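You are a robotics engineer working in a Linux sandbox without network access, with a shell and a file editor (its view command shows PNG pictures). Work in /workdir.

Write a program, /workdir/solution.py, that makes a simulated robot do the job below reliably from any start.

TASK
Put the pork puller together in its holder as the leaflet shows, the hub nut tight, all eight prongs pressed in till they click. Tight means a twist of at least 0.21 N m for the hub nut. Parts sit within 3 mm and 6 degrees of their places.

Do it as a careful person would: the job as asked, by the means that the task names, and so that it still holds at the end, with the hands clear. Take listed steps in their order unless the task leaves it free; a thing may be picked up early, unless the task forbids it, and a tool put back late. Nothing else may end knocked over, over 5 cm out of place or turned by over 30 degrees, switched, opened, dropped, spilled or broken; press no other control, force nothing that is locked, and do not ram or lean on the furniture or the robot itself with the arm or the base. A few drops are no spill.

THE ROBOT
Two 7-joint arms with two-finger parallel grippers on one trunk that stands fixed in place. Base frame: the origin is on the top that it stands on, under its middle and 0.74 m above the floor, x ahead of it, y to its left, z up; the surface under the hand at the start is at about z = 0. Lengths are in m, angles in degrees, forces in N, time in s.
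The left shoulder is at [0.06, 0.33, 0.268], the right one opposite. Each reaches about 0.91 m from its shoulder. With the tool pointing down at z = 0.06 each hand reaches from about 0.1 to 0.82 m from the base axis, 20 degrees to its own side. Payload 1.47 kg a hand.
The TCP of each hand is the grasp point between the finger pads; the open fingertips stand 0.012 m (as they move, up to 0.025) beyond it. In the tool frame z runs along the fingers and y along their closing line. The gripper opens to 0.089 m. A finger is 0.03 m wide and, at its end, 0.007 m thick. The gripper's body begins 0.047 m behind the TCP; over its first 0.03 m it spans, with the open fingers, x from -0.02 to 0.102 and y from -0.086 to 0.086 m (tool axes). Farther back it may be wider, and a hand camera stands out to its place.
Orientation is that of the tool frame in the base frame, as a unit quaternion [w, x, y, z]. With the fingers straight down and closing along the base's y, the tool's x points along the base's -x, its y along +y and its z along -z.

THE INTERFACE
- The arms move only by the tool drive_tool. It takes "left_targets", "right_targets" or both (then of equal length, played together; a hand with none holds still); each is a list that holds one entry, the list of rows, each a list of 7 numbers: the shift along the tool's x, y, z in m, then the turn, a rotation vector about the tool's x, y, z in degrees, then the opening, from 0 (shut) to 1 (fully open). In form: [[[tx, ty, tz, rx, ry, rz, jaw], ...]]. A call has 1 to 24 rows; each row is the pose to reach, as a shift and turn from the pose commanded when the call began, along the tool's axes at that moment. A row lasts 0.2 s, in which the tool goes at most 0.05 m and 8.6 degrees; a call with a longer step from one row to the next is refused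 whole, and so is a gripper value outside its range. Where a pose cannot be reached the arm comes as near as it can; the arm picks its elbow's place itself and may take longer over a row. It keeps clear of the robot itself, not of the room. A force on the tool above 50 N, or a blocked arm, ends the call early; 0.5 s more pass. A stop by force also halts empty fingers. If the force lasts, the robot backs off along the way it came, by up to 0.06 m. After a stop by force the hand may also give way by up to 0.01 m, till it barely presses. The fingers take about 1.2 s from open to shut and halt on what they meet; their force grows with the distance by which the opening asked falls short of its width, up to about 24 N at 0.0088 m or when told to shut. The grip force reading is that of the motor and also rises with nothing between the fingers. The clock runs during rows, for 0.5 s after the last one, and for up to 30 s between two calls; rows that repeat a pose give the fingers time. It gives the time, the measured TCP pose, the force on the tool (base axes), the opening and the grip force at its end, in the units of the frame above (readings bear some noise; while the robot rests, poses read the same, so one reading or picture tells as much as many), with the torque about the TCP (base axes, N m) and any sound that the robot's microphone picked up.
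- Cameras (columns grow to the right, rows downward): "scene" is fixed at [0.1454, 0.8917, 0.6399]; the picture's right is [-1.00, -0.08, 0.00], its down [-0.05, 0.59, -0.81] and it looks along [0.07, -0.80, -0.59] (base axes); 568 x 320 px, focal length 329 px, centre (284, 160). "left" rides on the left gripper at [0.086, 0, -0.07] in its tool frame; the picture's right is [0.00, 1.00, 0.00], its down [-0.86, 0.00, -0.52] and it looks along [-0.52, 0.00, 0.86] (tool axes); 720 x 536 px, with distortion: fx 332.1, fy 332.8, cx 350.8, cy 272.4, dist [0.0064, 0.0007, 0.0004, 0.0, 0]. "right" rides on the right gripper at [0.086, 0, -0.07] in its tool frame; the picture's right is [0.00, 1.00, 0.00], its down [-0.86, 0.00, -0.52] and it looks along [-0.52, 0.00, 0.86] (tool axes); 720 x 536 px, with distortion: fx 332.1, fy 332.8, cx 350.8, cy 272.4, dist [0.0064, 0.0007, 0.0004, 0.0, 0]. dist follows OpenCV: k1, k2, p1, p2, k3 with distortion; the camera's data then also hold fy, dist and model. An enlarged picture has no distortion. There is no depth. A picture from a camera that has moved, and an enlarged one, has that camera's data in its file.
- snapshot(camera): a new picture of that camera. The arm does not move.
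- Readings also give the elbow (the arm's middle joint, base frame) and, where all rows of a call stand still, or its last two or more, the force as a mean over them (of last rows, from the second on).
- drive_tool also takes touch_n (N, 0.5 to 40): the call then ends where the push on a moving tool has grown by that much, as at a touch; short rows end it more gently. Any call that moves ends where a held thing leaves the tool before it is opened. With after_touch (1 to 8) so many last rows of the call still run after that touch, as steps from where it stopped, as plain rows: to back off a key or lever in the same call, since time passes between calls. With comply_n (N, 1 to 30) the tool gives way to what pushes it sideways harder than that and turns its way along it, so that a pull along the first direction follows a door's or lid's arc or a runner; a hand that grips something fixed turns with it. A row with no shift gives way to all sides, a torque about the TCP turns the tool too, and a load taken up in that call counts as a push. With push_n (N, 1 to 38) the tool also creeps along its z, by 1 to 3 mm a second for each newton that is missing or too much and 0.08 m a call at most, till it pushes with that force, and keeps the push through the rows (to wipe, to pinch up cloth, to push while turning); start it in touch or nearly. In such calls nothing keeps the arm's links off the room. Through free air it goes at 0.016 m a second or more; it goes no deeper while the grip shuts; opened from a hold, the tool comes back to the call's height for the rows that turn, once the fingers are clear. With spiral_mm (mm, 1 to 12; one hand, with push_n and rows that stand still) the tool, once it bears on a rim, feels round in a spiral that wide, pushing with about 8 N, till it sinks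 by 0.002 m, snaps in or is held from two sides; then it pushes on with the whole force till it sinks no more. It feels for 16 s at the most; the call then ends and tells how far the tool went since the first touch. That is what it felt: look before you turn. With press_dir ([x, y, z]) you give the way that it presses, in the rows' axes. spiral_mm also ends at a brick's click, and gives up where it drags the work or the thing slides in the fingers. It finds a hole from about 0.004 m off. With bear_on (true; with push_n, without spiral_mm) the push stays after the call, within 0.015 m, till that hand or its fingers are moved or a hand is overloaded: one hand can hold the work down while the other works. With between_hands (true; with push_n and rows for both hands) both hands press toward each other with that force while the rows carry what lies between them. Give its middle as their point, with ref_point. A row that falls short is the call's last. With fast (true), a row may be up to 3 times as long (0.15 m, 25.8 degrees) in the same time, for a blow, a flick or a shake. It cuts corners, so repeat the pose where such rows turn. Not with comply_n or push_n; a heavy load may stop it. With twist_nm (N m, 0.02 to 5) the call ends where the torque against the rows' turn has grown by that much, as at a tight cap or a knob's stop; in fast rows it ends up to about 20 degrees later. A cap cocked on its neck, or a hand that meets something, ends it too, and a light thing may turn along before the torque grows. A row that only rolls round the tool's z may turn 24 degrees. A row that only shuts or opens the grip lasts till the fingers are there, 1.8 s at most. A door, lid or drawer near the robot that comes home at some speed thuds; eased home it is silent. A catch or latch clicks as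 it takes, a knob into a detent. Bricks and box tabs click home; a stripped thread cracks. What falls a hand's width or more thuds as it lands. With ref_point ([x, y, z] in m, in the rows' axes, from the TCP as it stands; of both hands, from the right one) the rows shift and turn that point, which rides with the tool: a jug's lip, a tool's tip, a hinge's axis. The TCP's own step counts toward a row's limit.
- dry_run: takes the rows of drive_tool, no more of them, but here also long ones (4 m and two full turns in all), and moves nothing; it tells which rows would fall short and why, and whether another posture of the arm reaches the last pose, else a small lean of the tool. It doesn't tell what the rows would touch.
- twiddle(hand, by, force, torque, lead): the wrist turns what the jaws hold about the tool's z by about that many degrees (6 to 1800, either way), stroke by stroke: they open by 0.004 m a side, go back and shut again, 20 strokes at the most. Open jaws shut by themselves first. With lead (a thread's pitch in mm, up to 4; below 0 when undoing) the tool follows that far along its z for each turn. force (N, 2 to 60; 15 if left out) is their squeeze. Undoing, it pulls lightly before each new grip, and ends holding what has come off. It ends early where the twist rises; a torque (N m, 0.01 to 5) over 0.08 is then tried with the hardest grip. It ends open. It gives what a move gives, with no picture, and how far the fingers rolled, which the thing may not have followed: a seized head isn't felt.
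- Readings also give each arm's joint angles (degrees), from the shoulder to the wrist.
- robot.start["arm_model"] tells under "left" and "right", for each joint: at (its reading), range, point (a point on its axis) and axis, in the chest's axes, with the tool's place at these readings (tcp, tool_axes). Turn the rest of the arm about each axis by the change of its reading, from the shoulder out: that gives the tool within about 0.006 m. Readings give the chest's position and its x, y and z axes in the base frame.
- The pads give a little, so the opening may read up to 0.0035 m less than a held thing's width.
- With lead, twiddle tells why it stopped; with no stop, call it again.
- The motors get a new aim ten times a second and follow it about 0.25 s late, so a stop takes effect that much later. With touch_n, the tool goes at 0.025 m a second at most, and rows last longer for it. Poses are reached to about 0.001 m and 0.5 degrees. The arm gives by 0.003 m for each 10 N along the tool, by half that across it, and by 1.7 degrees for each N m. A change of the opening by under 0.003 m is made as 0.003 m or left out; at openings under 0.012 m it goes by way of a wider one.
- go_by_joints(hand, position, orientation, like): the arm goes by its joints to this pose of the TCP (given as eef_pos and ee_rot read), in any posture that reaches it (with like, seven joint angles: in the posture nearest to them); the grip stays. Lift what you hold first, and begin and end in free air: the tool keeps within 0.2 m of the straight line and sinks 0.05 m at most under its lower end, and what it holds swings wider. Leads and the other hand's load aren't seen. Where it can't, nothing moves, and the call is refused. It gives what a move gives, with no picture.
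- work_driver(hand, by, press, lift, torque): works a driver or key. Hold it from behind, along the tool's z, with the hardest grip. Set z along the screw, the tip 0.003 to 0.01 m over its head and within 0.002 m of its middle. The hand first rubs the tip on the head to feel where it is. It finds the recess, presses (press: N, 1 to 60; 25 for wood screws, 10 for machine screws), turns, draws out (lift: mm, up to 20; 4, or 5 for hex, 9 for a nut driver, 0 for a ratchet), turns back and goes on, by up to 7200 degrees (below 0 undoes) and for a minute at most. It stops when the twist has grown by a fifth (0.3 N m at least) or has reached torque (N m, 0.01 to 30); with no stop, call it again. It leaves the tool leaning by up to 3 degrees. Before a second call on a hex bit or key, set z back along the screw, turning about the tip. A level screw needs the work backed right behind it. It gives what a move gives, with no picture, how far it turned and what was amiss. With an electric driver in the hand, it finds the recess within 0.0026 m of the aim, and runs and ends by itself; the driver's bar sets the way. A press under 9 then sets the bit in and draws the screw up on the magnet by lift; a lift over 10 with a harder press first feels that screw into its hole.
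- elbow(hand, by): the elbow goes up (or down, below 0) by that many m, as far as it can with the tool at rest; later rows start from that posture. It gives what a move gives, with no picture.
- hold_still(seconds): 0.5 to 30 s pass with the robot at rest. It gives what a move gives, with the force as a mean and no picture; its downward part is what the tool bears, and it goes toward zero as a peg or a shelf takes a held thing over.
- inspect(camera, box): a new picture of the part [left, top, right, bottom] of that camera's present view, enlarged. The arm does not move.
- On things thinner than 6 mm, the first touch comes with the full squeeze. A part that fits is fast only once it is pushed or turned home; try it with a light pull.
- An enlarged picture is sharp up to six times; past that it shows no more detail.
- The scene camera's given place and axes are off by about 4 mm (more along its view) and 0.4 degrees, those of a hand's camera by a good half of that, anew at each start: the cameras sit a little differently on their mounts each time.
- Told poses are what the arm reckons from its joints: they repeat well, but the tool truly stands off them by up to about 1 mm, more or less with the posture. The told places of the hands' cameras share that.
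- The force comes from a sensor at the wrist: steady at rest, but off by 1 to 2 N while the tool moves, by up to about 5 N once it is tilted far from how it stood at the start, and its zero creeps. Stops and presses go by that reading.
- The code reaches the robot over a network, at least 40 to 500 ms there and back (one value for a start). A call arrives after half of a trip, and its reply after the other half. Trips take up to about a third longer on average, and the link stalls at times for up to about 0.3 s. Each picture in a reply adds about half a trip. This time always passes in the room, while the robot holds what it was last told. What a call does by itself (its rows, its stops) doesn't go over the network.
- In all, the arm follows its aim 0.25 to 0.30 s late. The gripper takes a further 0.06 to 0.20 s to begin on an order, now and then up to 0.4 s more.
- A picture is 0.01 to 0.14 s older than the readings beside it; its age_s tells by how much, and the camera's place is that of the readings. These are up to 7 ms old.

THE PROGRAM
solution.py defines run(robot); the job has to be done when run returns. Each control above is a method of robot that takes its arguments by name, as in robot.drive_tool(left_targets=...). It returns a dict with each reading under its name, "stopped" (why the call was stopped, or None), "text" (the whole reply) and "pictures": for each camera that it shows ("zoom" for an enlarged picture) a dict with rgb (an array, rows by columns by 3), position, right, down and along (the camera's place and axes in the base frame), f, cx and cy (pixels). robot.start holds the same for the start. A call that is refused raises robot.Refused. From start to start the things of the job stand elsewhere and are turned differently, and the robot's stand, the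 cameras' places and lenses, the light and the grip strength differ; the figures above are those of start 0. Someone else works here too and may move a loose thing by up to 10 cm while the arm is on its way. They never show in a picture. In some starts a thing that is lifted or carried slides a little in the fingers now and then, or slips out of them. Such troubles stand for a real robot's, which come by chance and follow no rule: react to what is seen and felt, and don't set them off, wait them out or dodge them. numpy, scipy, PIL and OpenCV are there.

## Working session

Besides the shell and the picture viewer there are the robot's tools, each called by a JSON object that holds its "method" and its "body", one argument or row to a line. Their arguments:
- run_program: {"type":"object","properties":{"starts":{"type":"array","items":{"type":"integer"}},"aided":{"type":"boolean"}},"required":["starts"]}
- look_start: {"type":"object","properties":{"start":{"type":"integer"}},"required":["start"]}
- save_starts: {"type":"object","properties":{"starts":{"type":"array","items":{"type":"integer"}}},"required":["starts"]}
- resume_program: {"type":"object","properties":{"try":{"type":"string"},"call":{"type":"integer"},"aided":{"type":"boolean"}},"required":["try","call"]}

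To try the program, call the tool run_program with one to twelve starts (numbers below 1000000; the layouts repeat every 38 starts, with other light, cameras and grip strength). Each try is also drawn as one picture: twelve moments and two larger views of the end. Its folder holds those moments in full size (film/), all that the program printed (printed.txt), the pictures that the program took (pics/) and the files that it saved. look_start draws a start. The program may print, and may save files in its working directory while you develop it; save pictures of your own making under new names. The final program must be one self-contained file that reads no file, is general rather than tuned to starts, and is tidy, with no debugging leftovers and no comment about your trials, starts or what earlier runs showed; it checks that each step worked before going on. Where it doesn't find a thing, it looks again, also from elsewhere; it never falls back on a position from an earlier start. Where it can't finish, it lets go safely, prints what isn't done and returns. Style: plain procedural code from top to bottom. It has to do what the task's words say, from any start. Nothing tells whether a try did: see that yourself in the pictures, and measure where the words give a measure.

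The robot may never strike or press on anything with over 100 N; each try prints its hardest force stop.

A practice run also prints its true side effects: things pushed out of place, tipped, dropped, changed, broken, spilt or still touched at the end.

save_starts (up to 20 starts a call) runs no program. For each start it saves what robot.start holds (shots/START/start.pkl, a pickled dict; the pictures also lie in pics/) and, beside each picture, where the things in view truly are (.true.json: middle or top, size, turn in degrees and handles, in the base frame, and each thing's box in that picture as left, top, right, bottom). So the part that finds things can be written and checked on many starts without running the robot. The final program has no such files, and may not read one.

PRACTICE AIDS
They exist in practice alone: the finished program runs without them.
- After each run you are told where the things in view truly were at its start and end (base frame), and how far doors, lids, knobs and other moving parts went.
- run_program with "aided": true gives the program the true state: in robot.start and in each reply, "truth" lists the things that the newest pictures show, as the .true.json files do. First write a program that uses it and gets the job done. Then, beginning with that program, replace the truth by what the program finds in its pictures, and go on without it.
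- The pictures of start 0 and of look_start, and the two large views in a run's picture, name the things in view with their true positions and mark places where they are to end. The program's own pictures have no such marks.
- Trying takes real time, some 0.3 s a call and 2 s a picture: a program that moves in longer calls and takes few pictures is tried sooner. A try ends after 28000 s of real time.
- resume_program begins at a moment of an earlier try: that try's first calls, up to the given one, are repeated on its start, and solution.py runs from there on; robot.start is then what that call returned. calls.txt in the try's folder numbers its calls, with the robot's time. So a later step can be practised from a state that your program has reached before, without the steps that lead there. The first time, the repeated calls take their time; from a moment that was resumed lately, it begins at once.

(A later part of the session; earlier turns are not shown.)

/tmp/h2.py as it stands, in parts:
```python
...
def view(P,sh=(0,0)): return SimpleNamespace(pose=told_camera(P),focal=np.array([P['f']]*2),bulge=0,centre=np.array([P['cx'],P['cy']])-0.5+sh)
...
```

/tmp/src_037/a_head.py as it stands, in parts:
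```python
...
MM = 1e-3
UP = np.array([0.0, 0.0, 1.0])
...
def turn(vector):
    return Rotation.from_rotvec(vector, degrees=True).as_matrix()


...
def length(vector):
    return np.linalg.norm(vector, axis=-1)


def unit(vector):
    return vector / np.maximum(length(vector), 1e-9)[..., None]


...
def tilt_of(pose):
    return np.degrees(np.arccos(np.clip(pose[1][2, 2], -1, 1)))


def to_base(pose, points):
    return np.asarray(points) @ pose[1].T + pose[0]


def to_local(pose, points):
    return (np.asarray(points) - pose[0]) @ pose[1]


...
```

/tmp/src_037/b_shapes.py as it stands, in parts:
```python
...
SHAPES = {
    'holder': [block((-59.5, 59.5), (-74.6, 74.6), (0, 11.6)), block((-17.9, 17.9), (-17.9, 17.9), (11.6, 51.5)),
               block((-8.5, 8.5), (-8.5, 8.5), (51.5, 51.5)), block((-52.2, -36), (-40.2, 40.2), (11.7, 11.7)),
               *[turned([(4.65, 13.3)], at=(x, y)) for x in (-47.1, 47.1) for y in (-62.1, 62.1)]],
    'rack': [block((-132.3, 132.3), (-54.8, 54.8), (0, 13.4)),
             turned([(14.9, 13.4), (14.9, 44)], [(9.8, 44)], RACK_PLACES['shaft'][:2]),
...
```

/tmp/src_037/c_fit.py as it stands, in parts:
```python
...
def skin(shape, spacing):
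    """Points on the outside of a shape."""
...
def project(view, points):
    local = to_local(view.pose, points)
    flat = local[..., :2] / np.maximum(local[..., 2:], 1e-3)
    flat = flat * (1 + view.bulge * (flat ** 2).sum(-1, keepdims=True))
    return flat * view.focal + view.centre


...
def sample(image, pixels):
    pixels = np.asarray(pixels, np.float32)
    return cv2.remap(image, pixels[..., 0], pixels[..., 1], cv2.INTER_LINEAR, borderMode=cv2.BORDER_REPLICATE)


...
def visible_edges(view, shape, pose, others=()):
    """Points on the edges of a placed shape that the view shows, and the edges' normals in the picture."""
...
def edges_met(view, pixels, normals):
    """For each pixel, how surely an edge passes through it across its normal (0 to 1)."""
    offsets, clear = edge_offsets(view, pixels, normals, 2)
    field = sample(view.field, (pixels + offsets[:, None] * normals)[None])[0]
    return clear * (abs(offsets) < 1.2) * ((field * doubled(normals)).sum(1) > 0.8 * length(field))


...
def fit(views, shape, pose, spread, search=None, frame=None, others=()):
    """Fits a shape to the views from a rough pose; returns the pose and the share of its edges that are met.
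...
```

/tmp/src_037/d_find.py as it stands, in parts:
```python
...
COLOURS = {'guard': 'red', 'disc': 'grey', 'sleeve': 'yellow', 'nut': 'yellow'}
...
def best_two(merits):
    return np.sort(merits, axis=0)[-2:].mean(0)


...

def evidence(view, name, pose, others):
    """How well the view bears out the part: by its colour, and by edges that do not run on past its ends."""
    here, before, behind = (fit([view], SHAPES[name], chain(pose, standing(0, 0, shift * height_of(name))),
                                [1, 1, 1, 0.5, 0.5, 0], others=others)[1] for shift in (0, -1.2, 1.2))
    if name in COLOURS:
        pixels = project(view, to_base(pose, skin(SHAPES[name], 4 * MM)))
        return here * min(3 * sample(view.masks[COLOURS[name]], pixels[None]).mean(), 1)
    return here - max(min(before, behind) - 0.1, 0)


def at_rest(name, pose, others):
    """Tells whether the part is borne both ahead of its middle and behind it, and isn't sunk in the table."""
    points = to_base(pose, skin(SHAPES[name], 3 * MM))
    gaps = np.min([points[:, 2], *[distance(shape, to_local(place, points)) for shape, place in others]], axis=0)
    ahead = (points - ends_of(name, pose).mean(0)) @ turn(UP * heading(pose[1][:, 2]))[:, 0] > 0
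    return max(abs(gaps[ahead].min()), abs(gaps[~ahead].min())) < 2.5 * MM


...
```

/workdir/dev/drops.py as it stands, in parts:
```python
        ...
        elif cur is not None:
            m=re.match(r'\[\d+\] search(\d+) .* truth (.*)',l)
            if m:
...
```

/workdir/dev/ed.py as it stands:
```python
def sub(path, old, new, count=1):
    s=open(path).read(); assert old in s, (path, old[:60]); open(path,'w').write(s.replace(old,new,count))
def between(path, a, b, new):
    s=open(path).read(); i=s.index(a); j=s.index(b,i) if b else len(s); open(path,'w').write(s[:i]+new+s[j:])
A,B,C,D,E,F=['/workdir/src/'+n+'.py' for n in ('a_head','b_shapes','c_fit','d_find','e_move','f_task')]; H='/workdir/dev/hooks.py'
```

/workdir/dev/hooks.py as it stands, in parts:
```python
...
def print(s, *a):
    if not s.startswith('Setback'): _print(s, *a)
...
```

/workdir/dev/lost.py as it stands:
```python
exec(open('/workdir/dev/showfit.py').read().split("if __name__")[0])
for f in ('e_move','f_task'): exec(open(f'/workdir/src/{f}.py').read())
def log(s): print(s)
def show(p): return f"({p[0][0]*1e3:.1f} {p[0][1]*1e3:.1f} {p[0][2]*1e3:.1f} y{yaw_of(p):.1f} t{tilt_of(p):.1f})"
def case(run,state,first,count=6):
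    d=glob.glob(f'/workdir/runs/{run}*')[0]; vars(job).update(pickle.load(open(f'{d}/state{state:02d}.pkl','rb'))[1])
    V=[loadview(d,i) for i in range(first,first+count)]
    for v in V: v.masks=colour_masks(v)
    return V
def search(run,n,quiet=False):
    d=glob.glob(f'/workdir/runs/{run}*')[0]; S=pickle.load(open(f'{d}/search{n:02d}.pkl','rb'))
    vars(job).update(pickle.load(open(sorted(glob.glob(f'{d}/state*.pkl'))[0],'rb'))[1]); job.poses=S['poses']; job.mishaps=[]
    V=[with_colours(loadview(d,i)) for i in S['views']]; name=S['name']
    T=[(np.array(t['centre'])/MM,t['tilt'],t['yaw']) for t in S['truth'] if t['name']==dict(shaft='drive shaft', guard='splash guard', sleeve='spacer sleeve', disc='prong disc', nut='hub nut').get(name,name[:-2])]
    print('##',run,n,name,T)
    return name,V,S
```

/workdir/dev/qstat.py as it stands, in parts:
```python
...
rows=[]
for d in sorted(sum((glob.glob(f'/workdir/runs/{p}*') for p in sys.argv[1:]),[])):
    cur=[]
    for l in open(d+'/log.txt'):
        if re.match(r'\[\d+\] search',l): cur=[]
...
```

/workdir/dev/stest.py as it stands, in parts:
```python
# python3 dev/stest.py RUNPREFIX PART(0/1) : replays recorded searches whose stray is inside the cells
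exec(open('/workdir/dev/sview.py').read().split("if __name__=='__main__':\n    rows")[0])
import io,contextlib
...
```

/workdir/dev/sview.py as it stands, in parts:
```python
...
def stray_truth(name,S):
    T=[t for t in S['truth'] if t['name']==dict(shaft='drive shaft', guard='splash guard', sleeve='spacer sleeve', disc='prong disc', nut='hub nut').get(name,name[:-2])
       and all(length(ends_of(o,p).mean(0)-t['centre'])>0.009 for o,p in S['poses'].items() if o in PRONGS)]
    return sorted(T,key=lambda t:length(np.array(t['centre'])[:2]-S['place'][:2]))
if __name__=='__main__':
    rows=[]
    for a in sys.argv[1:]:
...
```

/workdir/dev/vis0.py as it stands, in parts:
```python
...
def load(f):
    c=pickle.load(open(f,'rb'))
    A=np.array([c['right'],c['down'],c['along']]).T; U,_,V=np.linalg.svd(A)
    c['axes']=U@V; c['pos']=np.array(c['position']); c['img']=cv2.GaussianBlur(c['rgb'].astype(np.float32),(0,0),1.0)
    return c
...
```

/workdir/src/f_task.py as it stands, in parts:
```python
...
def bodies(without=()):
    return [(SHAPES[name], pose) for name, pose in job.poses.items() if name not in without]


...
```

View /workdir/dev/m0.png

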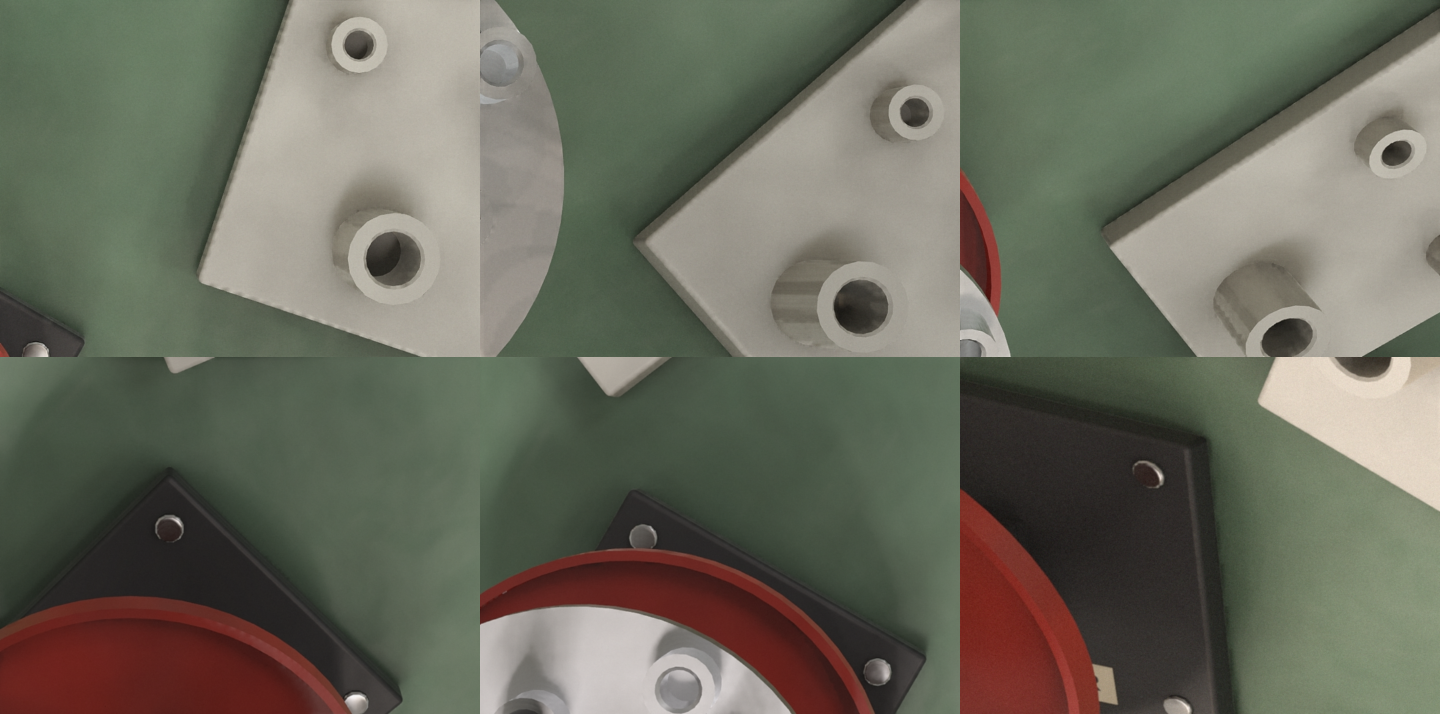

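```bash
cd /workdir && cat > dev/etest.py <<'EOF'
# end-feature merits of the best pose of each close search
exec(open('/workdir/dev/sview.py').read().split("if __name__=='__main__':\n    rows")[0])
import io,contextlib,re
def log(s): pass
def tips(view,name,pose,others):
    pose,here=fit([view],SHAPES[name],pose,[1,1,1,0.5,0.5,0],others=others)
    points,normals=visible_edges(view,SHAPES[name],pose,others)
    odd=abs(length(to_local(pose,points)[:,:2])-6*MM)>0.9*MM
    if odd.sum()<2: return here,0
    return here,edges_met(view,project(view,points[odd]),normals[odd]).sum()/(odd.sum()+5)
for d in sorted(sum((glob.glob(f'/workdir/runs/{p}*') for p in sys.argv[1:]),[])):
    run=d.split('/')[-1]; blocks={}
    for l in open(d+'/log.txt'):
        m=re.match(r'\[\d+\] search(\d+)',l)
        if m: cur=blocks.setdefault(int(m.group(1)),[])
        m=re.search(r'stray \((\S+) (\S+) (\S+) .* mid \[(.*)\] axis .* q \[(.*)\]',l)
        if m: cur.append((sum(sorted(map(float,m.group(5).split()))[-2:])/2,np.array([float(m.group(k)) for k in (1,2,3)])*MM,np.array(list(map(float,m.group(4).split())))*MM))
    for n,b in blocks.items():
        S=pickle.load(open(f'{d}/search{n:02d}.pkl','rb'))
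        if S['place'][2]==0 or not b or S['name'] in COLOURS: continue
        q,p,mid=max(b,key=lambda e:e[0])
        if q<0.3: continue
        with contextlib.redirect_stdout(io.StringIO()): name,V,S=search(run,n)
        ax=unit(mid-p); pose=(p,turn(unit(np.cross(UP,ax)+1e-9)*np.degrees(np.arccos(ax[2]))))
        T=stray_truth(name,S); e=min([length(mid-t['centre']) for t in T],default=9)/MM
        r=np.array([tips(v,name,pose,bodies()) for v in V])
        print('good' if e<8 else 'BAD ',run[-8:],n,name[0]+name[-1],f't{tilt_of(pose):.0f} q{q:.2f} ends {best_two(r[:,1]):.2f}',r.T.round(2).tolist(),flush=True)
EOF
python3 dev/etest.py 037 038 > /tmp/e1.txt 2>&1; grep BAD /tmp/e1.txt; grep good /tmp/e1.txt | sort -k8 -n | head -16; grep -c good /tmp/e1.txt;  grep good /tmp/e1.txt | awk '{print $8}' | sort -n | awk '{a[NR]=$1} END{print a[int(NR*.25)],a[int(NR*.5)],a[int(NR*.75)]}'
```

```text
BAD  start153 21 l1 t90 q0.64 ends 0.21 [[0.69, 0.58, 0.35], [0.42, 0.0, 0.0]]
BAD  start155 4 s1 t94 q0.33 ends 0.22 [[0.15, 0.31, 0.36], [0.1, 0.34, 0.1]]
BAD  start155 24 l4 t89 q0.35 ends 0.07 [[0.34, 0.18, 0.35], [0.06, 0.06, 0.09]]
BAD  start155 25 l4 t85 q0.40 ends 0.23 [[0.34, 0.44, 0.11], [0.25, 0.22, 0.05]]
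BAD  start172 13 l3 t4 q0.36 ends 0.08 [[0.04, 0.01, 0.6], [0.01, 0.01, 0.15]]
BAD  start172 14 l3 t4 q0.39 ends 0.08 [[0.68, 0.08, 0.07], [0.14, 0.02, 0.01]]
BAD  start172 16 l3 t9 q0.36 ends 0.03 [[0.54, 0.15, 0.04], [0.03, 0.04, 0.03]]
BAD  start179 19 l2 t12 q0.38 ends 0.08 [[0.05, 0.68, 0.08], [0.0, 0.15, 0.01]]
BAD  start179 21 l2 t82 q0.31 ends 0.11 [[0.27, 0.06, 0.29], [0.03, 0.1, 0.11]]
BAD  start182 21 l2 t90 q0.54 ends 0.59 [[0.49, 0.6, 0.39], [0.46, 0.72, 0.29]]
BAD  start182 23 l2 t90 q0.45 ends 0.37 [[0.42, 0.44, 0.18], [0.31, 0.42, 0.06]]
BAD  start182 25 l2 t90 q0.42 ends 0.34 [[0.42, 0.41, 0.37], [0.34, 0.35, 0.27]]
good start155 20 l2 t89 q0.38 ends 0.14 [[0.32, 0.38, 0.39], [0.09, 0.14, 0.14]]
good start187 20 l3 t90 q0.37 ends 0.30 [[0.35, 0.37, 0.34], [0.28, 0.32, 0.13]]
good start187 18 l2 t90 q0.45 ends 0.31 [[0.52, 0.27, 0.37], [0.4, 0.1, 0.22]]
good start153 27 l4 t90 q0.54 ends 0.33 [[0.44, 0.17, 0.59], [0.2, 0.24, 0.42]]
good start179 16 l1 t90 q0.46 ends 0.33 [[0.5, 0.34, 0.42], [0.37, 0.25, 0.28]]
good start158 22 l2 t90 q0.46 ends 0.35 [[0.45, 0.47, 0.39], [0.33, 0.36, 0.35]]
good start158 26 l4 t90 q0.33 ends 0.35 [[0.39, 0.26, 0.28], [0.4, 0.21, 0.29]]
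good start179 6 s2 t113 q0.50 ends 0.35 [[0.42, 0.58, 0.23], [0.26, 0.44, 0.25]]
good start182 19 l1 t90 q0.48 ends 0.36 [[0.41, 0.48, 0.51], [0.33, 0.33, 0.4]]
good start158 28 l4 t90 q0.43 ends 0.37 [[0.4, 0.43, 0.38], [0.27, 0.33, 0.41]]
good start166 15 l2 t90 q0.56 ends 0.39 [[0.43, 0.51, 0.6], [0.39, 0.39, 0.39]]
good start186 23 l4 t90 q0.48 ends 0.39 [[0.34, 0.53, 0.44], [0.23, 0.37, 0.41]]
good start161 20 l4 t90 q0.51 ends 0.40 [[0.36, 0.48, 0.47], [0.43, 0.37, 0.38]]
good start186 17 l1 t90 q0.54 ends 0.40 [[0.55, 0.53, 0.43], [0.44, 0.36, 0.33]]
good start153 25 l3 t90 q0.45 ends 0.41 [[0.45, 0.42, 0.32], [0.34, 0.48, 0.26]]
good start179 10 s3 t90 q0.59 ends 0.41 [[0.55, 0.53, 0.2], [0.37, 0.46, 0.12]]
93
0.46 0.53 0.60
```

```bash
cd /workdir && cp -r src /tmp/src_039 && (python3 dev/stest.py 037 0 > /tmp/s_old0.txt 2>&1 & python3 dev/stest.py 037 1 > /tmp/s_old1.txt 2>&1; wait); cat /tmp/s_old?.txt | grep -c OK; cat /tmp/s_old?.txt | grep BAD | cut -c1-150
```

```text
88
7:153 13 s4 [331 124 142] 89 BAD q0.22/e229/t91 q0.21/e215/t108 q0.20/e240/t90 q0.18/e144/t92 7s
7:155 10 s2 [243 178 167] 0 BAD q0.19/e201/t90 q0.17/e197/t90 q0.17/e201/t90 q0.16/e201/t91 7s
7:155 14 s4 [302 107 165] 0 BAD q0.27/e192/t7 q0.26/e156/t94 q0.23/e197/t12 q0.23/e149/t81 7s
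7:158 23 l3 [ 292 -208    6] 90 BAD q0.36/e7/t91 q0.35/e7/t82 q0.34/e5/t90 q0.33/e9/t90 9s
7:161 13 s4 [246 -79 167] 0 BAD q0.32/e207/t4 q0.27/e156/t85 q0.23/e159/t99 q0.23/e154/t96 7s
7:166 9 s4 [306 241 142] 90 BAD q0.27/e219/t11 q0.25/e196/t90 q0.23/e192/t103 q0.23/e218/t92 8s
7:182 3 s2 [ 241 -136   14] 68 BAD q0.22/e124/t90 q0.19/e167/t90 q0.19/e153/t90 q0.18/e127/t90 8s
7:187 7 s3 [298 -46   6] 90 BAD q0.27/e3/t90 q0.26/e3/t90 q0.25/e3/t90 q0.23/e8/t90 8s
7:187 21 l3 [214  50 178] 0 BAD q0.23/e183/t89 q0.23/e197/t86 q0.19/e196/t77 q0.17/e142/t4 8s
7:155 15 s4 [302 107 165] 0 BAD q0.26/e158/t95 q0.21/e180/t91 q0.20/e154/t89 q0.20/e155/t89 7s
7:172 5 s3 [ 242 -127  167] 0 BAD q0.23/e211/t11 q0.20/e219/t101 q0.19/e221/t97 q0.15/e195/t0 6s
7:182 6 s2 [243 -22 167] 0 BAD q0.23/e199/t90 q0.22/e235/t75 q0.20/e199/t101 q0.20/e164/t4 7s
7:186 9 s4 [ 280 -242   18] 90 BAD q0.23/e29/t91 q0.20/e33/t90 q0.20/e182/t87 q0.20/e41/t89 7s
7:186 11 s4 [ 280 -242   18] 90 BAD q0.26/e173/t37 q0.25/e39/t99 q0.24/e27/t114 q0.23/e26/t94 7s
```

```bash
cd /workdir && python3 - <<'EOF'
exec(open('dev/ed.py').read())
between(D,'def evidence(','def at_rest(','''def evidence(view, name, pose, others):
    """How well the view bears out the part: also by its colour or, for a rod, by the edges that a plain bar would not have."""
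    pose, merit = fit([view], SHAPES[name], pose, [1, 1, 1, 0.5, 0.5, 0], others=others)
    if name in COLOURS:
        pixels = project(view, to_base(pose, skin(SHAPES[name], 4 * MM)))
        return merit * min(3 * sample(view.masks[COLOURS[name]], pixels[None]).mean(), 1)
    points, normals = visible_edges(view, SHAPES[name], pose, others)
    telling = abs(length(to_local(pose, points)[:, :2]) - 6 * MM) > 0.9 * MM
    met = edges_met(view, project(view, points[telling]), normals[telling]) if telling.any() else []
    return min(merit, 1.4 * sum(met) / (len(met) + 5))


''')
EOF
sed -n '/^def evidence/,/^def at_rest/p' src/d_find.py | tail -8; (python3 dev/stest.py 037 0 > /tmp/s_new0.txt 2>&1 & python3 dev/stest.py 037 1 > /tmp/s_new1.txt 2>&1; wait); cat /tmp/s_new?.txt | grep -c OK; cat /tmp/s_new?.txt | grep BAD | cut -c1-150
cat > /tmp/cmp.py <<'EOF'
import re,sys,numpy as np
for tag in ('old','new'):
    good,bad=[],[]
    for l in open(f'/tmp/s_{tag}0.txt').read().split('\n')+open(f'/tmp/s_{tag}1.txt').read().split('\n'):
        R=[(float(a),int(b)) for a,b in re.findall(r'q(\S+?)/e(\d+)',l)]
        if any(e<12 for q,e in R): good.append(max(q for q,e in R if e<12))
        if any(e>40 for q,e in R): bad.append(max(q for q,e in R if e>40))
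    print(tag,'good',len(good),np.percentile(good,[0,3,10,25,50]).round(2),'bad',len(bad),np.percentile(bad,[50,75,90,97,100]).round(2))
EOF
python3 /tmp/cmp.py
```

```text
        return merit * min(3 * sample(view.masks[COLOURS[name]], pixels[None]).mean(), 1)
    points, normals = visible_edges(view, SHAPES[name], pose, others)
    telling = abs(length(to_local(pose, points)[:, :2]) - 6 * MM) > 0.9 * MM
    met = edges_met(view, project(view, points[telling]), normals[telling]) if telling.any() else []
    return min(merit, 1.4 * sum(met) / (len(met) + 5))


def at_rest(name, pose, others):
88
7:153 13 s4 [331 124 142] 89 BAD q0.21/e229/t91 q0.19/e215/t108 q0.16/e240/t90 q0.14/e215/t95 7s
7:155 10 s2 [243 178 167] 0 BAD q0.12/e197/t90 q0.11/e201/t90 q0.10/e205/t108 q0.09/e201/t90 6s
7:155 14 s4 [302 107 165] 0 BAD q0.26/e156/t94 q0.25/e192/t7 q0.16/e149/t81 q0.15/e153/t75 6s
7:161 13 s4 [246 -79 167] 0 BAD q0.27/e156/t85 q0.23/e159/t99 q0.21/e154/t96 q0.15/e154/t73 7s
7:166 9 s4 [306 241 142] 90 BAD q0.27/e219/t11 q0.19/e192/t103 q0.18/e225/t45 q0.15/e218/t92 7s
7:182 3 s2 [ 241 -136   14] 68 BAD q0.20/e124/t90 q0.16/e128/t90 q0.14/e3/t103 q0.12/e167/t90 7s
7:187 7 s3 [298 -46   6] 90 BAD q0.27/e3/t90 q0.26/e3/t90 q0.25/e3/t90 q0.22/e8/t90 7s
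7:187 11 s3 [298 -46   6] 90 BAD q0.22/e5/t106 q0.21/e4/t90 q0.21/e6/t70 q0.21/e9/t89 6s
7:187 21 l3 [214  50 178] 0 BAD q0.23/e197/t86 q0.17/e196/t77 q0.15/e183/t89 q0.15/e162/t0 7s
7:155 15 s4 [302 107 165] 0 BAD q0.26/e158/t95 q0.19/e154/t89 q0.19/e153/t92 q0.18/e167/t90 7s
7:172 5 s3 [ 242 -127  167] 0 BAD q0.14/e221/t97 q0.14/e30/t101 q0.13/e195/t0 q0.13/e219/t101 6s
7:182 6 s2 [243 -22 167] 0 BAD q0.22/e199/t90 q0.19/e194/t106 q0.17/e235/t75 q0.17/e164/t4 6s
7:186 9 s4 [ 280 -242   18] 90 BAD q0.20/e29/t91 q0.19/e41/t89 q0.19/e33/t90 q0.16/e182/t87 7s
7:186 11 s4 [ 280 -242   18] 90 BAD q0.25/e39/t99 q0.24/e27/t114 q0.20/e54/t91 q0.19/e173/t37 7s
old good 90 [0.27 0.35 0.4  0.47 0.52] bad 37 [0.26 0.29 0.31 0.39 0.43]
new good 91 [0.14 0.28 0.35 0.44 0.5 ] bad 38 [0.2  0.25 0.27 0.31 0.39]
```

```bash
cd /workdir && grep -n "DROP short prong 2\|OUTCOME short prong 2" runs/037_start187/log.txt; awk '/DROP short prong 2/{on=1} on&&/plan short/{p=1} p{print} /OUTCOME short prong 2/{exit}' runs/037_start187/log.txt | grep -v "travel" | cut -c1-190 | head -32; python3 - <<'EOF'
import pickle,glob
S=pickle.load(open('/workdir/runs/037_start187/search06.pkl','rb'))
print({k:(v[0]*1e3).round().tolist() for k,v in S['poses'].items() if k in('holder','rack','guard')})
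EOF
```

```text
505:[714] DROP short prong 2 at row 13 of 22 (297.3 -5.9 250.2 y98.2 t179.8)
618:[862] OUTCOME short prong 2 GAVE UP
[758] plan short prong 2 seat cost 49.1 right w12 o32 lean 40 at 42 tilt 40 no 1 of 13
[766]       . r n24 (397.7 -134.3 181.3 y-65.2 t148.2) err [0.18 0.06 2.16] [-0.17 -0.22 -0.08] F[ 0.6 -0.9 -0.5] o32.3 J[-12 -20  28 148  53  52  49] 
[768]       . r n6 (312.0 -41.5 133.1 y-74.7 t139.6) err [0.18 0.26 1.68] [ 0.44 -0.23  0.04] F[ 0.7 -0.6 -0.4] o32.3 J[ -3 -14  35 152  69  50  55] 
[769]    fit#115 v77 short prong 2 (309.8 -32.6 -0.0 y-0.0 t0.0) moved [ 0.52 -0.15 -0.03] q0.51
[770]       . r n1 (312.6 -41.5 132.1 y-75.0 t140.1) err [0.26 0.41 0.71] [-0.05 -0.03  0.03] F[ 0.6 -1.1 -0.3] o32.3 J[ -3 -14  35 152  68  50  55] 
[771]       . r n1 (312.5 -41.6 132.1 y-75.0 t140.1) err [0.16 0.31 0.71] [-0.05 -0.03  0.03] F[ 0.5 -1.  -0.4] o32.3 J[ -3 -14  35 152  68  50  55] 
[774]       . r n3 (312.5 -42.0 96.0 y-75.0 t140.1) err [ 0.16 -0.09 34.61] [-0.05 -0.03  0.03] F[ 0.6 -0.8 -0.2] o32.3 J[ -3  -6  37 152  71  43  49] STOP
[775]       . r n1 (312.3 -41.8 101.1 y-75.1 t139.9) err [-0.04  0.11 -0.29] [ 0.04  0.08 -0.01] F[ 0.6 -1.  -0.5] o32.3 J[ -3  -7  36 152  71  44  50] 
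[777]       . r n1 (312.3 -42.3 131.6 y-75.0 t140.1) err [-0.04 -0.39  0.21] [-0.05 -0.03  0.03] F[ 0.5 -0.9 -0.4] o32.3 J[ -3 -13  35 152  68  50  55] 
[777] SETBACK the fingers did not get down to the short prong 2
[780]       . r n2 (312.9 -42.2 191.8 y-75.0 t140.0) err [0.6 0.1 0.2] [ 0.11 -0.03 -0.1 ] F[ 0.5 -0.7 -0.5] o32.3 J[ -2 -23  31 149  62  60  64] 
[780] === short prong 2 state12 call 373
[787]       . r n24 (429.7 -513.8 331.9 y-51.4 t172.2) err [-0.31 -1.28 -2.44] [ 0.25  0.35 -0.31] F[ 0.5 -0.6 -0.1] o32.3 J[-31 -16   1 117   7  75  19] 
[789]       . r n6 (356.4 -627.6 369.1 y-44.9 t179.7) err [-0.58 -0.62 -0.9 ] [ 0.32 -0.13  0.08] F[-0.1 -1.1 -0.1] o32.3 J[-36 -10  -7 105  -1  85   0] 
[789] plan short prong 2 seat cost 59.0 right w12 o32 lean -35 at 41 tilt 35 no 3 of 15
[796]       . r n23 (313.4 -40.3 129.6 y120.1 t145.1) err [-0.74 -0.25 -2.01] [-0.14 -0.01  0.17] F[ 0.1 -0.7 -0.2] o32.3 J[  16   -6   16  145   49   51 -123] 
[796]    fit#116 v78 short prong 2 (309.7 -32.8 0.0 y-0.0 t0.0) moved [-0.1  -0.22  0.04] q0.48
[797]       . r n1 (314.1 -40.8 130.6 y119.8 t145.1) err [ 0.06 -0.53 -1.05] [-0.19  0.05 -0.07] F[ 0.5 -0.6 -0.2] o32.3 J[  16   -6   16  145   49   51 -123] 
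[798]       . r n1 (314.4 -39.7 131.7 y119.8 t145.1) err [0.36 0.57 0.05] [-0.23  0.2  -0.02] F[ 0.2 -0.3 -0.6] o32.3 J[  16   -6   16  145   49   51 -122] 
[799]       . r n1 (313.8 -41.0 131.6 y120.0 t144.8) err [-0.24 -0.73 -0.05] [ 0.29 -0.06 -0.13] F[ 0.3 -0.5 -0.6] o32.3 J[  16   -7   15  145   50   51 -123] 
[800]       . r n1 (313.8 -40.9 131.7 y120.0 t144.8) err [-0.24 -0.63  0.05] [ 0.29 -0.06 -0.13] F[ 0.5 -0.3 -0.8] o32.3 J[  16   -7   15  145   50   51 -123] 
[803]       . r n2 (314.7 -40.1 96.2 y119.8 t145.1) err [ 0.66  0.17 34.55] [-0.19  0.05 -0.07] F[ 0.7 -1.3  0.1] o32.3 J[  17   -1   16  146   52   46 -127] STOP
[804]       . r n1 (313.5 -39.6 101.4 y119.9 t145.1) err [-0.54  0.67 -0.25] [-0.16  0.04  0.02] F[ 0.3 -0.6 -0.5] o32.3 J[  17   -2   16  146   52   47 -126] 
[806]       . r n1 (313.2 -40.6 131.7 y119.8 t145.1) err [-0.84 -0.33  0.05] [-0.19  0.05 -0.07] F[ 0.3 -0.7 -0.4] o32.3 J[  16   -7   15  145   49   51 -122] 
[806] SETBACK the fingers did not get down to the short prong 2
[809]       . r n2 (313.5 -41.0 192.1 y119.8 t145.1) err [ 0.3 -0.4  0.4] [0. 0. 0.] F[ 0.5 -0.6 -0.6] o32.3 J[  16  -14   14  142   45   61 -115] 
[809] === short prong 2 state13 call 393
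[816]       . r n23 (359.7 -627.7 366.9 y-44.8 t179.4) err [ 2.72 -0.72 -3.1 ] [ 0.62 -0.01  0.23] F[ 0.3 -0.7 -0.2] o32.3 J[-34 -10  -9 104  -1  85   1] 
[816] plan short prong 2 seat cost 66.2 right w12 o19 lean 40 at 42 tilt 40 no 3 of 15
[824]       . r n24 (352.3 -72.9 147.8 y-43.0 t143.1) err [-0.52 -0.59 -1.87] [-0.1   0.09  0.29] F[ 0.3 -0.6 -0.3] o19.5 J[ -3  -1  26 136  41  63  42] 
[825]       . r n2 (317.0 -39.9 130.8 y-45.0 t140.1) err [ 0.44 -0.26 -0.63] [ 0.06 -0.13 -0.1 ] F[ 0.5 -0.9 -0.5] o19.5 J[  0   1  29 137  43  62  46] 
[825]    fit#117 v79 short prong 2 (310.5 -32.3 -0.0 y-0.0 t0.0) moved [ 0.75  0.53 -0.06] q0.47
{'holder': [270.0, 51.0, 0.0], 'rack': [352.0, -196.0, 0.0], 'guard': [270.0, 51.0, 74.0]}
```

```bash
cd /workdir && awk '/=== long prong 1/{on=1} on{print} /OUTCOME long prong 1/{exit}' runs/037_start161/log.txt | grep -v "travel\|fit#.*long\|  \. " | cut -c1-170 | head -50
```

```text
[1377] === long prong 1 state24 call 746
[1384] plan long prong 1 seat cost 5.6 right w12 o32 lean -0 at 30 tilt 0 no 0 of 238
[1390]    fit#434 v133 rack+ (336.6 -297.6 0.0 y-97.1 t0.0) moved [ 0.23 -0.57  0.  ] q0.67
[1399]    fit#436 v134 rack+ (336.2 -297.9 0.0 y-97.1 t0.0) moved [-0.4  -0.27  0.  ] q0.63
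[1403]    truth gripped long prong 1: mine-true [ 0.26  0.64 -0.  ] yaw -97.1/-97.0 tilt 0.0/0
[1407]    slide [ 0.23  0.47 -0.19] [0.05 0.05 0.  ] q0.63
[1413] DROP long prong 1 at row 15 of 16 (276.7 -51.2 232.8 y28.7 t179.5)
[1416]    slide [0.58 0.17 0.88] [0.06 0.05 0.  ] q0.31
[1416]    fit#446 v136 disc (220.4 -49.8 132.1 y-1.2 t0.2) moved [-0.04  0.55  0.  ] q0.67
[1416]    truth above long prong 1: mine-true [-3.45  0.6  31.49] yaw -136.5/-158.0 tilt 0.3/6
[1420]    depth -30.1 of 10.0
[1437]    push 6 (274.7 -50.7 228.6 y28.6 t179.4) F[0.5, -0.2, 4.5] []
[1437]    depth -26.5 of 10.0
[1437]    depth -26.5 of 10.0
[1438]    slide [-0.15  0.15  0.27] [-0.04  0.32  0.  ] q0.27
[1438]    fit#468 v137 disc (222.9 -49.4 132.3 y-1.1 t0.6) moved [2.48 0.36 0.18] q0.62
[1438]    truth above long prong 1: mine-true [-3.41 -0.95 28.49] yaw -136.0/-161.0 tilt 0.4/5
[1442]    depth -26.8 of 10.0
[1454]    ! stopped in row 5 (right hand): it sank and bears again, or is held from two sides; the commanded pose is now the measured one
[1454]    push 6 (275.0 -49.0 218.8 y29.0 t179.3) F[-1.1, -0.6, 1.0] []
[1454]    depth -16.9 of 10.0
[1454]    depth -16.9 of 10.0
[1455]    slide [ 0.   -0.02  0.32] [0.16 0.07 0.  ] q0.26
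[1455]    fit#490 v138 disc (220.2 -50.0 132.0 y-1.0 t0.3) moved [-2.68 -0.6  -0.3 ] q0.64
[1455]    truth above long prong 1: mine-true [-0.92 -0.95 27.09] yaw -136.3/-161.0 tilt 0.4/1
[1459]    depth -25.5 of 10.0
[1476]    push 6 (280.6 -46.6 224.5 y28.2 t179.8) F[-0.9, -1.4, 5.9] []
[1476]    depth -22.7 of 10.0
[1476]    depth -22.7 of 10.0
[1478] SETBACK the long prong 1 does not go in
[1481] === long prong 1 state25 call 785
[1481]    slide [-0.19 -0.76 -0.45] [ 0.01 -0.06 -0.  ] q0.22
[1486]    slide [-0.22 -0.52 -0.37] [ 0.08 -0.15 -0.  ] q0.34
[1486]    fit#516 v140 disc (219.8 -50.2 132.2 y-1.1 t0.3) moved [-0.4  -0.17  0.22] q0.66
[1486]    truth above long prong 1: mine-true [-1.56  0.33 23.23] yaw 179.1/154.0 tilt 0.5/1
[1489]    depth -22.1 of 10.0
[1507]    push 6 (277.6 -49.9 222.2 y-15.9 t179.9) F[-1.9, -0.7, 5.5] []
[1507]    depth -19.8 of 10.0
[1507]    depth -19.8 of 10.0
[1508]    slide [-0.77 -0.04 -0.82] [ 0.06 -0.2  -0.  ] q0.30
[1508]    fit#521 v141 disc (220.1 -50.0 132.2 y-1.1 t0.2) moved [ 0.22  0.22 -0.06] q0.66
[1508]    truth above long prong 1: mine-true [-2.07  0.55 20.79] yaw 179.0/154.0 tilt 0.4/4
[1511]    depth -19.0 of 10.0
[1529]    push 6 (275.6 -52.2 220.3 y-15.6 t179.4) F[-0.1, -0.5, 5.3] []
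[1529]    depth -17.0 of 10.0
[1529]    depth -17.0 of 10.0
[1530]    slide [0.77 0.42 1.06] [-0.01  0.22  0.  ] q0.31
[1530]    fit#526 v142 disc (220.1 -50.1 132.2 y-1.0 t0.2) moved [ 0.04 -0.08  0.02] q0.69
[1530]    truth above long prong 1: mine-true [-2.36  0.38 18.57] yaw 178.4/154.0 tilt 0.6/5
[1533]    depth -17.9 of 10.0
```

```bash
cd /workdir && sed -n 505,618p runs/037_start187/log.txt | grep "STOP\|plan" | cut -c1-170; python3 - <<'EOF'
import cv2,numpy as np
ims=[cv2.resize(cv2.imread(f'/workdir/runs/037_start187/view{n:03d}.png'),(480,357)) for n in (74,75,76,77,78,79)]
cv2.imwrite('/workdir/dev/m0.png',np.vstack([np.hstack(ims[:3]),np.hstack(ims[3:])]))
EOF
```

```text
[758] plan short prong 2 seat cost 49.1 right w12 o32 lean 40 at 42 tilt 40 no 1 of 13
[774]       . r n3 (312.5 -42.0 96.0 y-75.0 t140.1) err [ 0.16 -0.09 34.61] [-0.05 -0.03  0.03] F[ 0.6 -0.8 -0.2] o32.3 J[ -3  -6  37 152  71  43  49] STOP
[789] plan short prong 2 seat cost 59.0 right w12 o32 lean -35 at 41 tilt 35 no 3 of 15
[803]       . r n2 (314.7 -40.1 96.2 y119.8 t145.1) err [ 0.66  0.17 34.55] [-0.19  0.05 -0.07] F[ 0.7 -1.3  0.1] o32.3 J[  17   -1   16  146   52   46 -127] STOP
[816] plan short prong 2 seat cost 66.2 right w12 o19 lean 40 at 42 tilt 40 no 3 of 15
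[829]       . r n3 (318.2 -39.7 95.8 y-45.0 t140.1) err [ 0.89 -0.59 34.42] [ 0.06 -0.13 -0.1 ] F[ 1.  -2.4  1.1] o19.2 J[  0   7  29 138  43  56  43] STOP
[844] plan short prong 2 seat cost 76.3 right w12 o32 lean -35 at 41 tilt 35 no 3 of 15
[859]       . r n3 (312.6 -41.6 97.1 y105.5 t144.9) err [ 0.04 -0.34 35.49] [ 0.25 -0.47  0.09] F[ 0.9 -1.3  0.5] o32.3 J[  28   -6    8  152   64   37 -122] STOP
```

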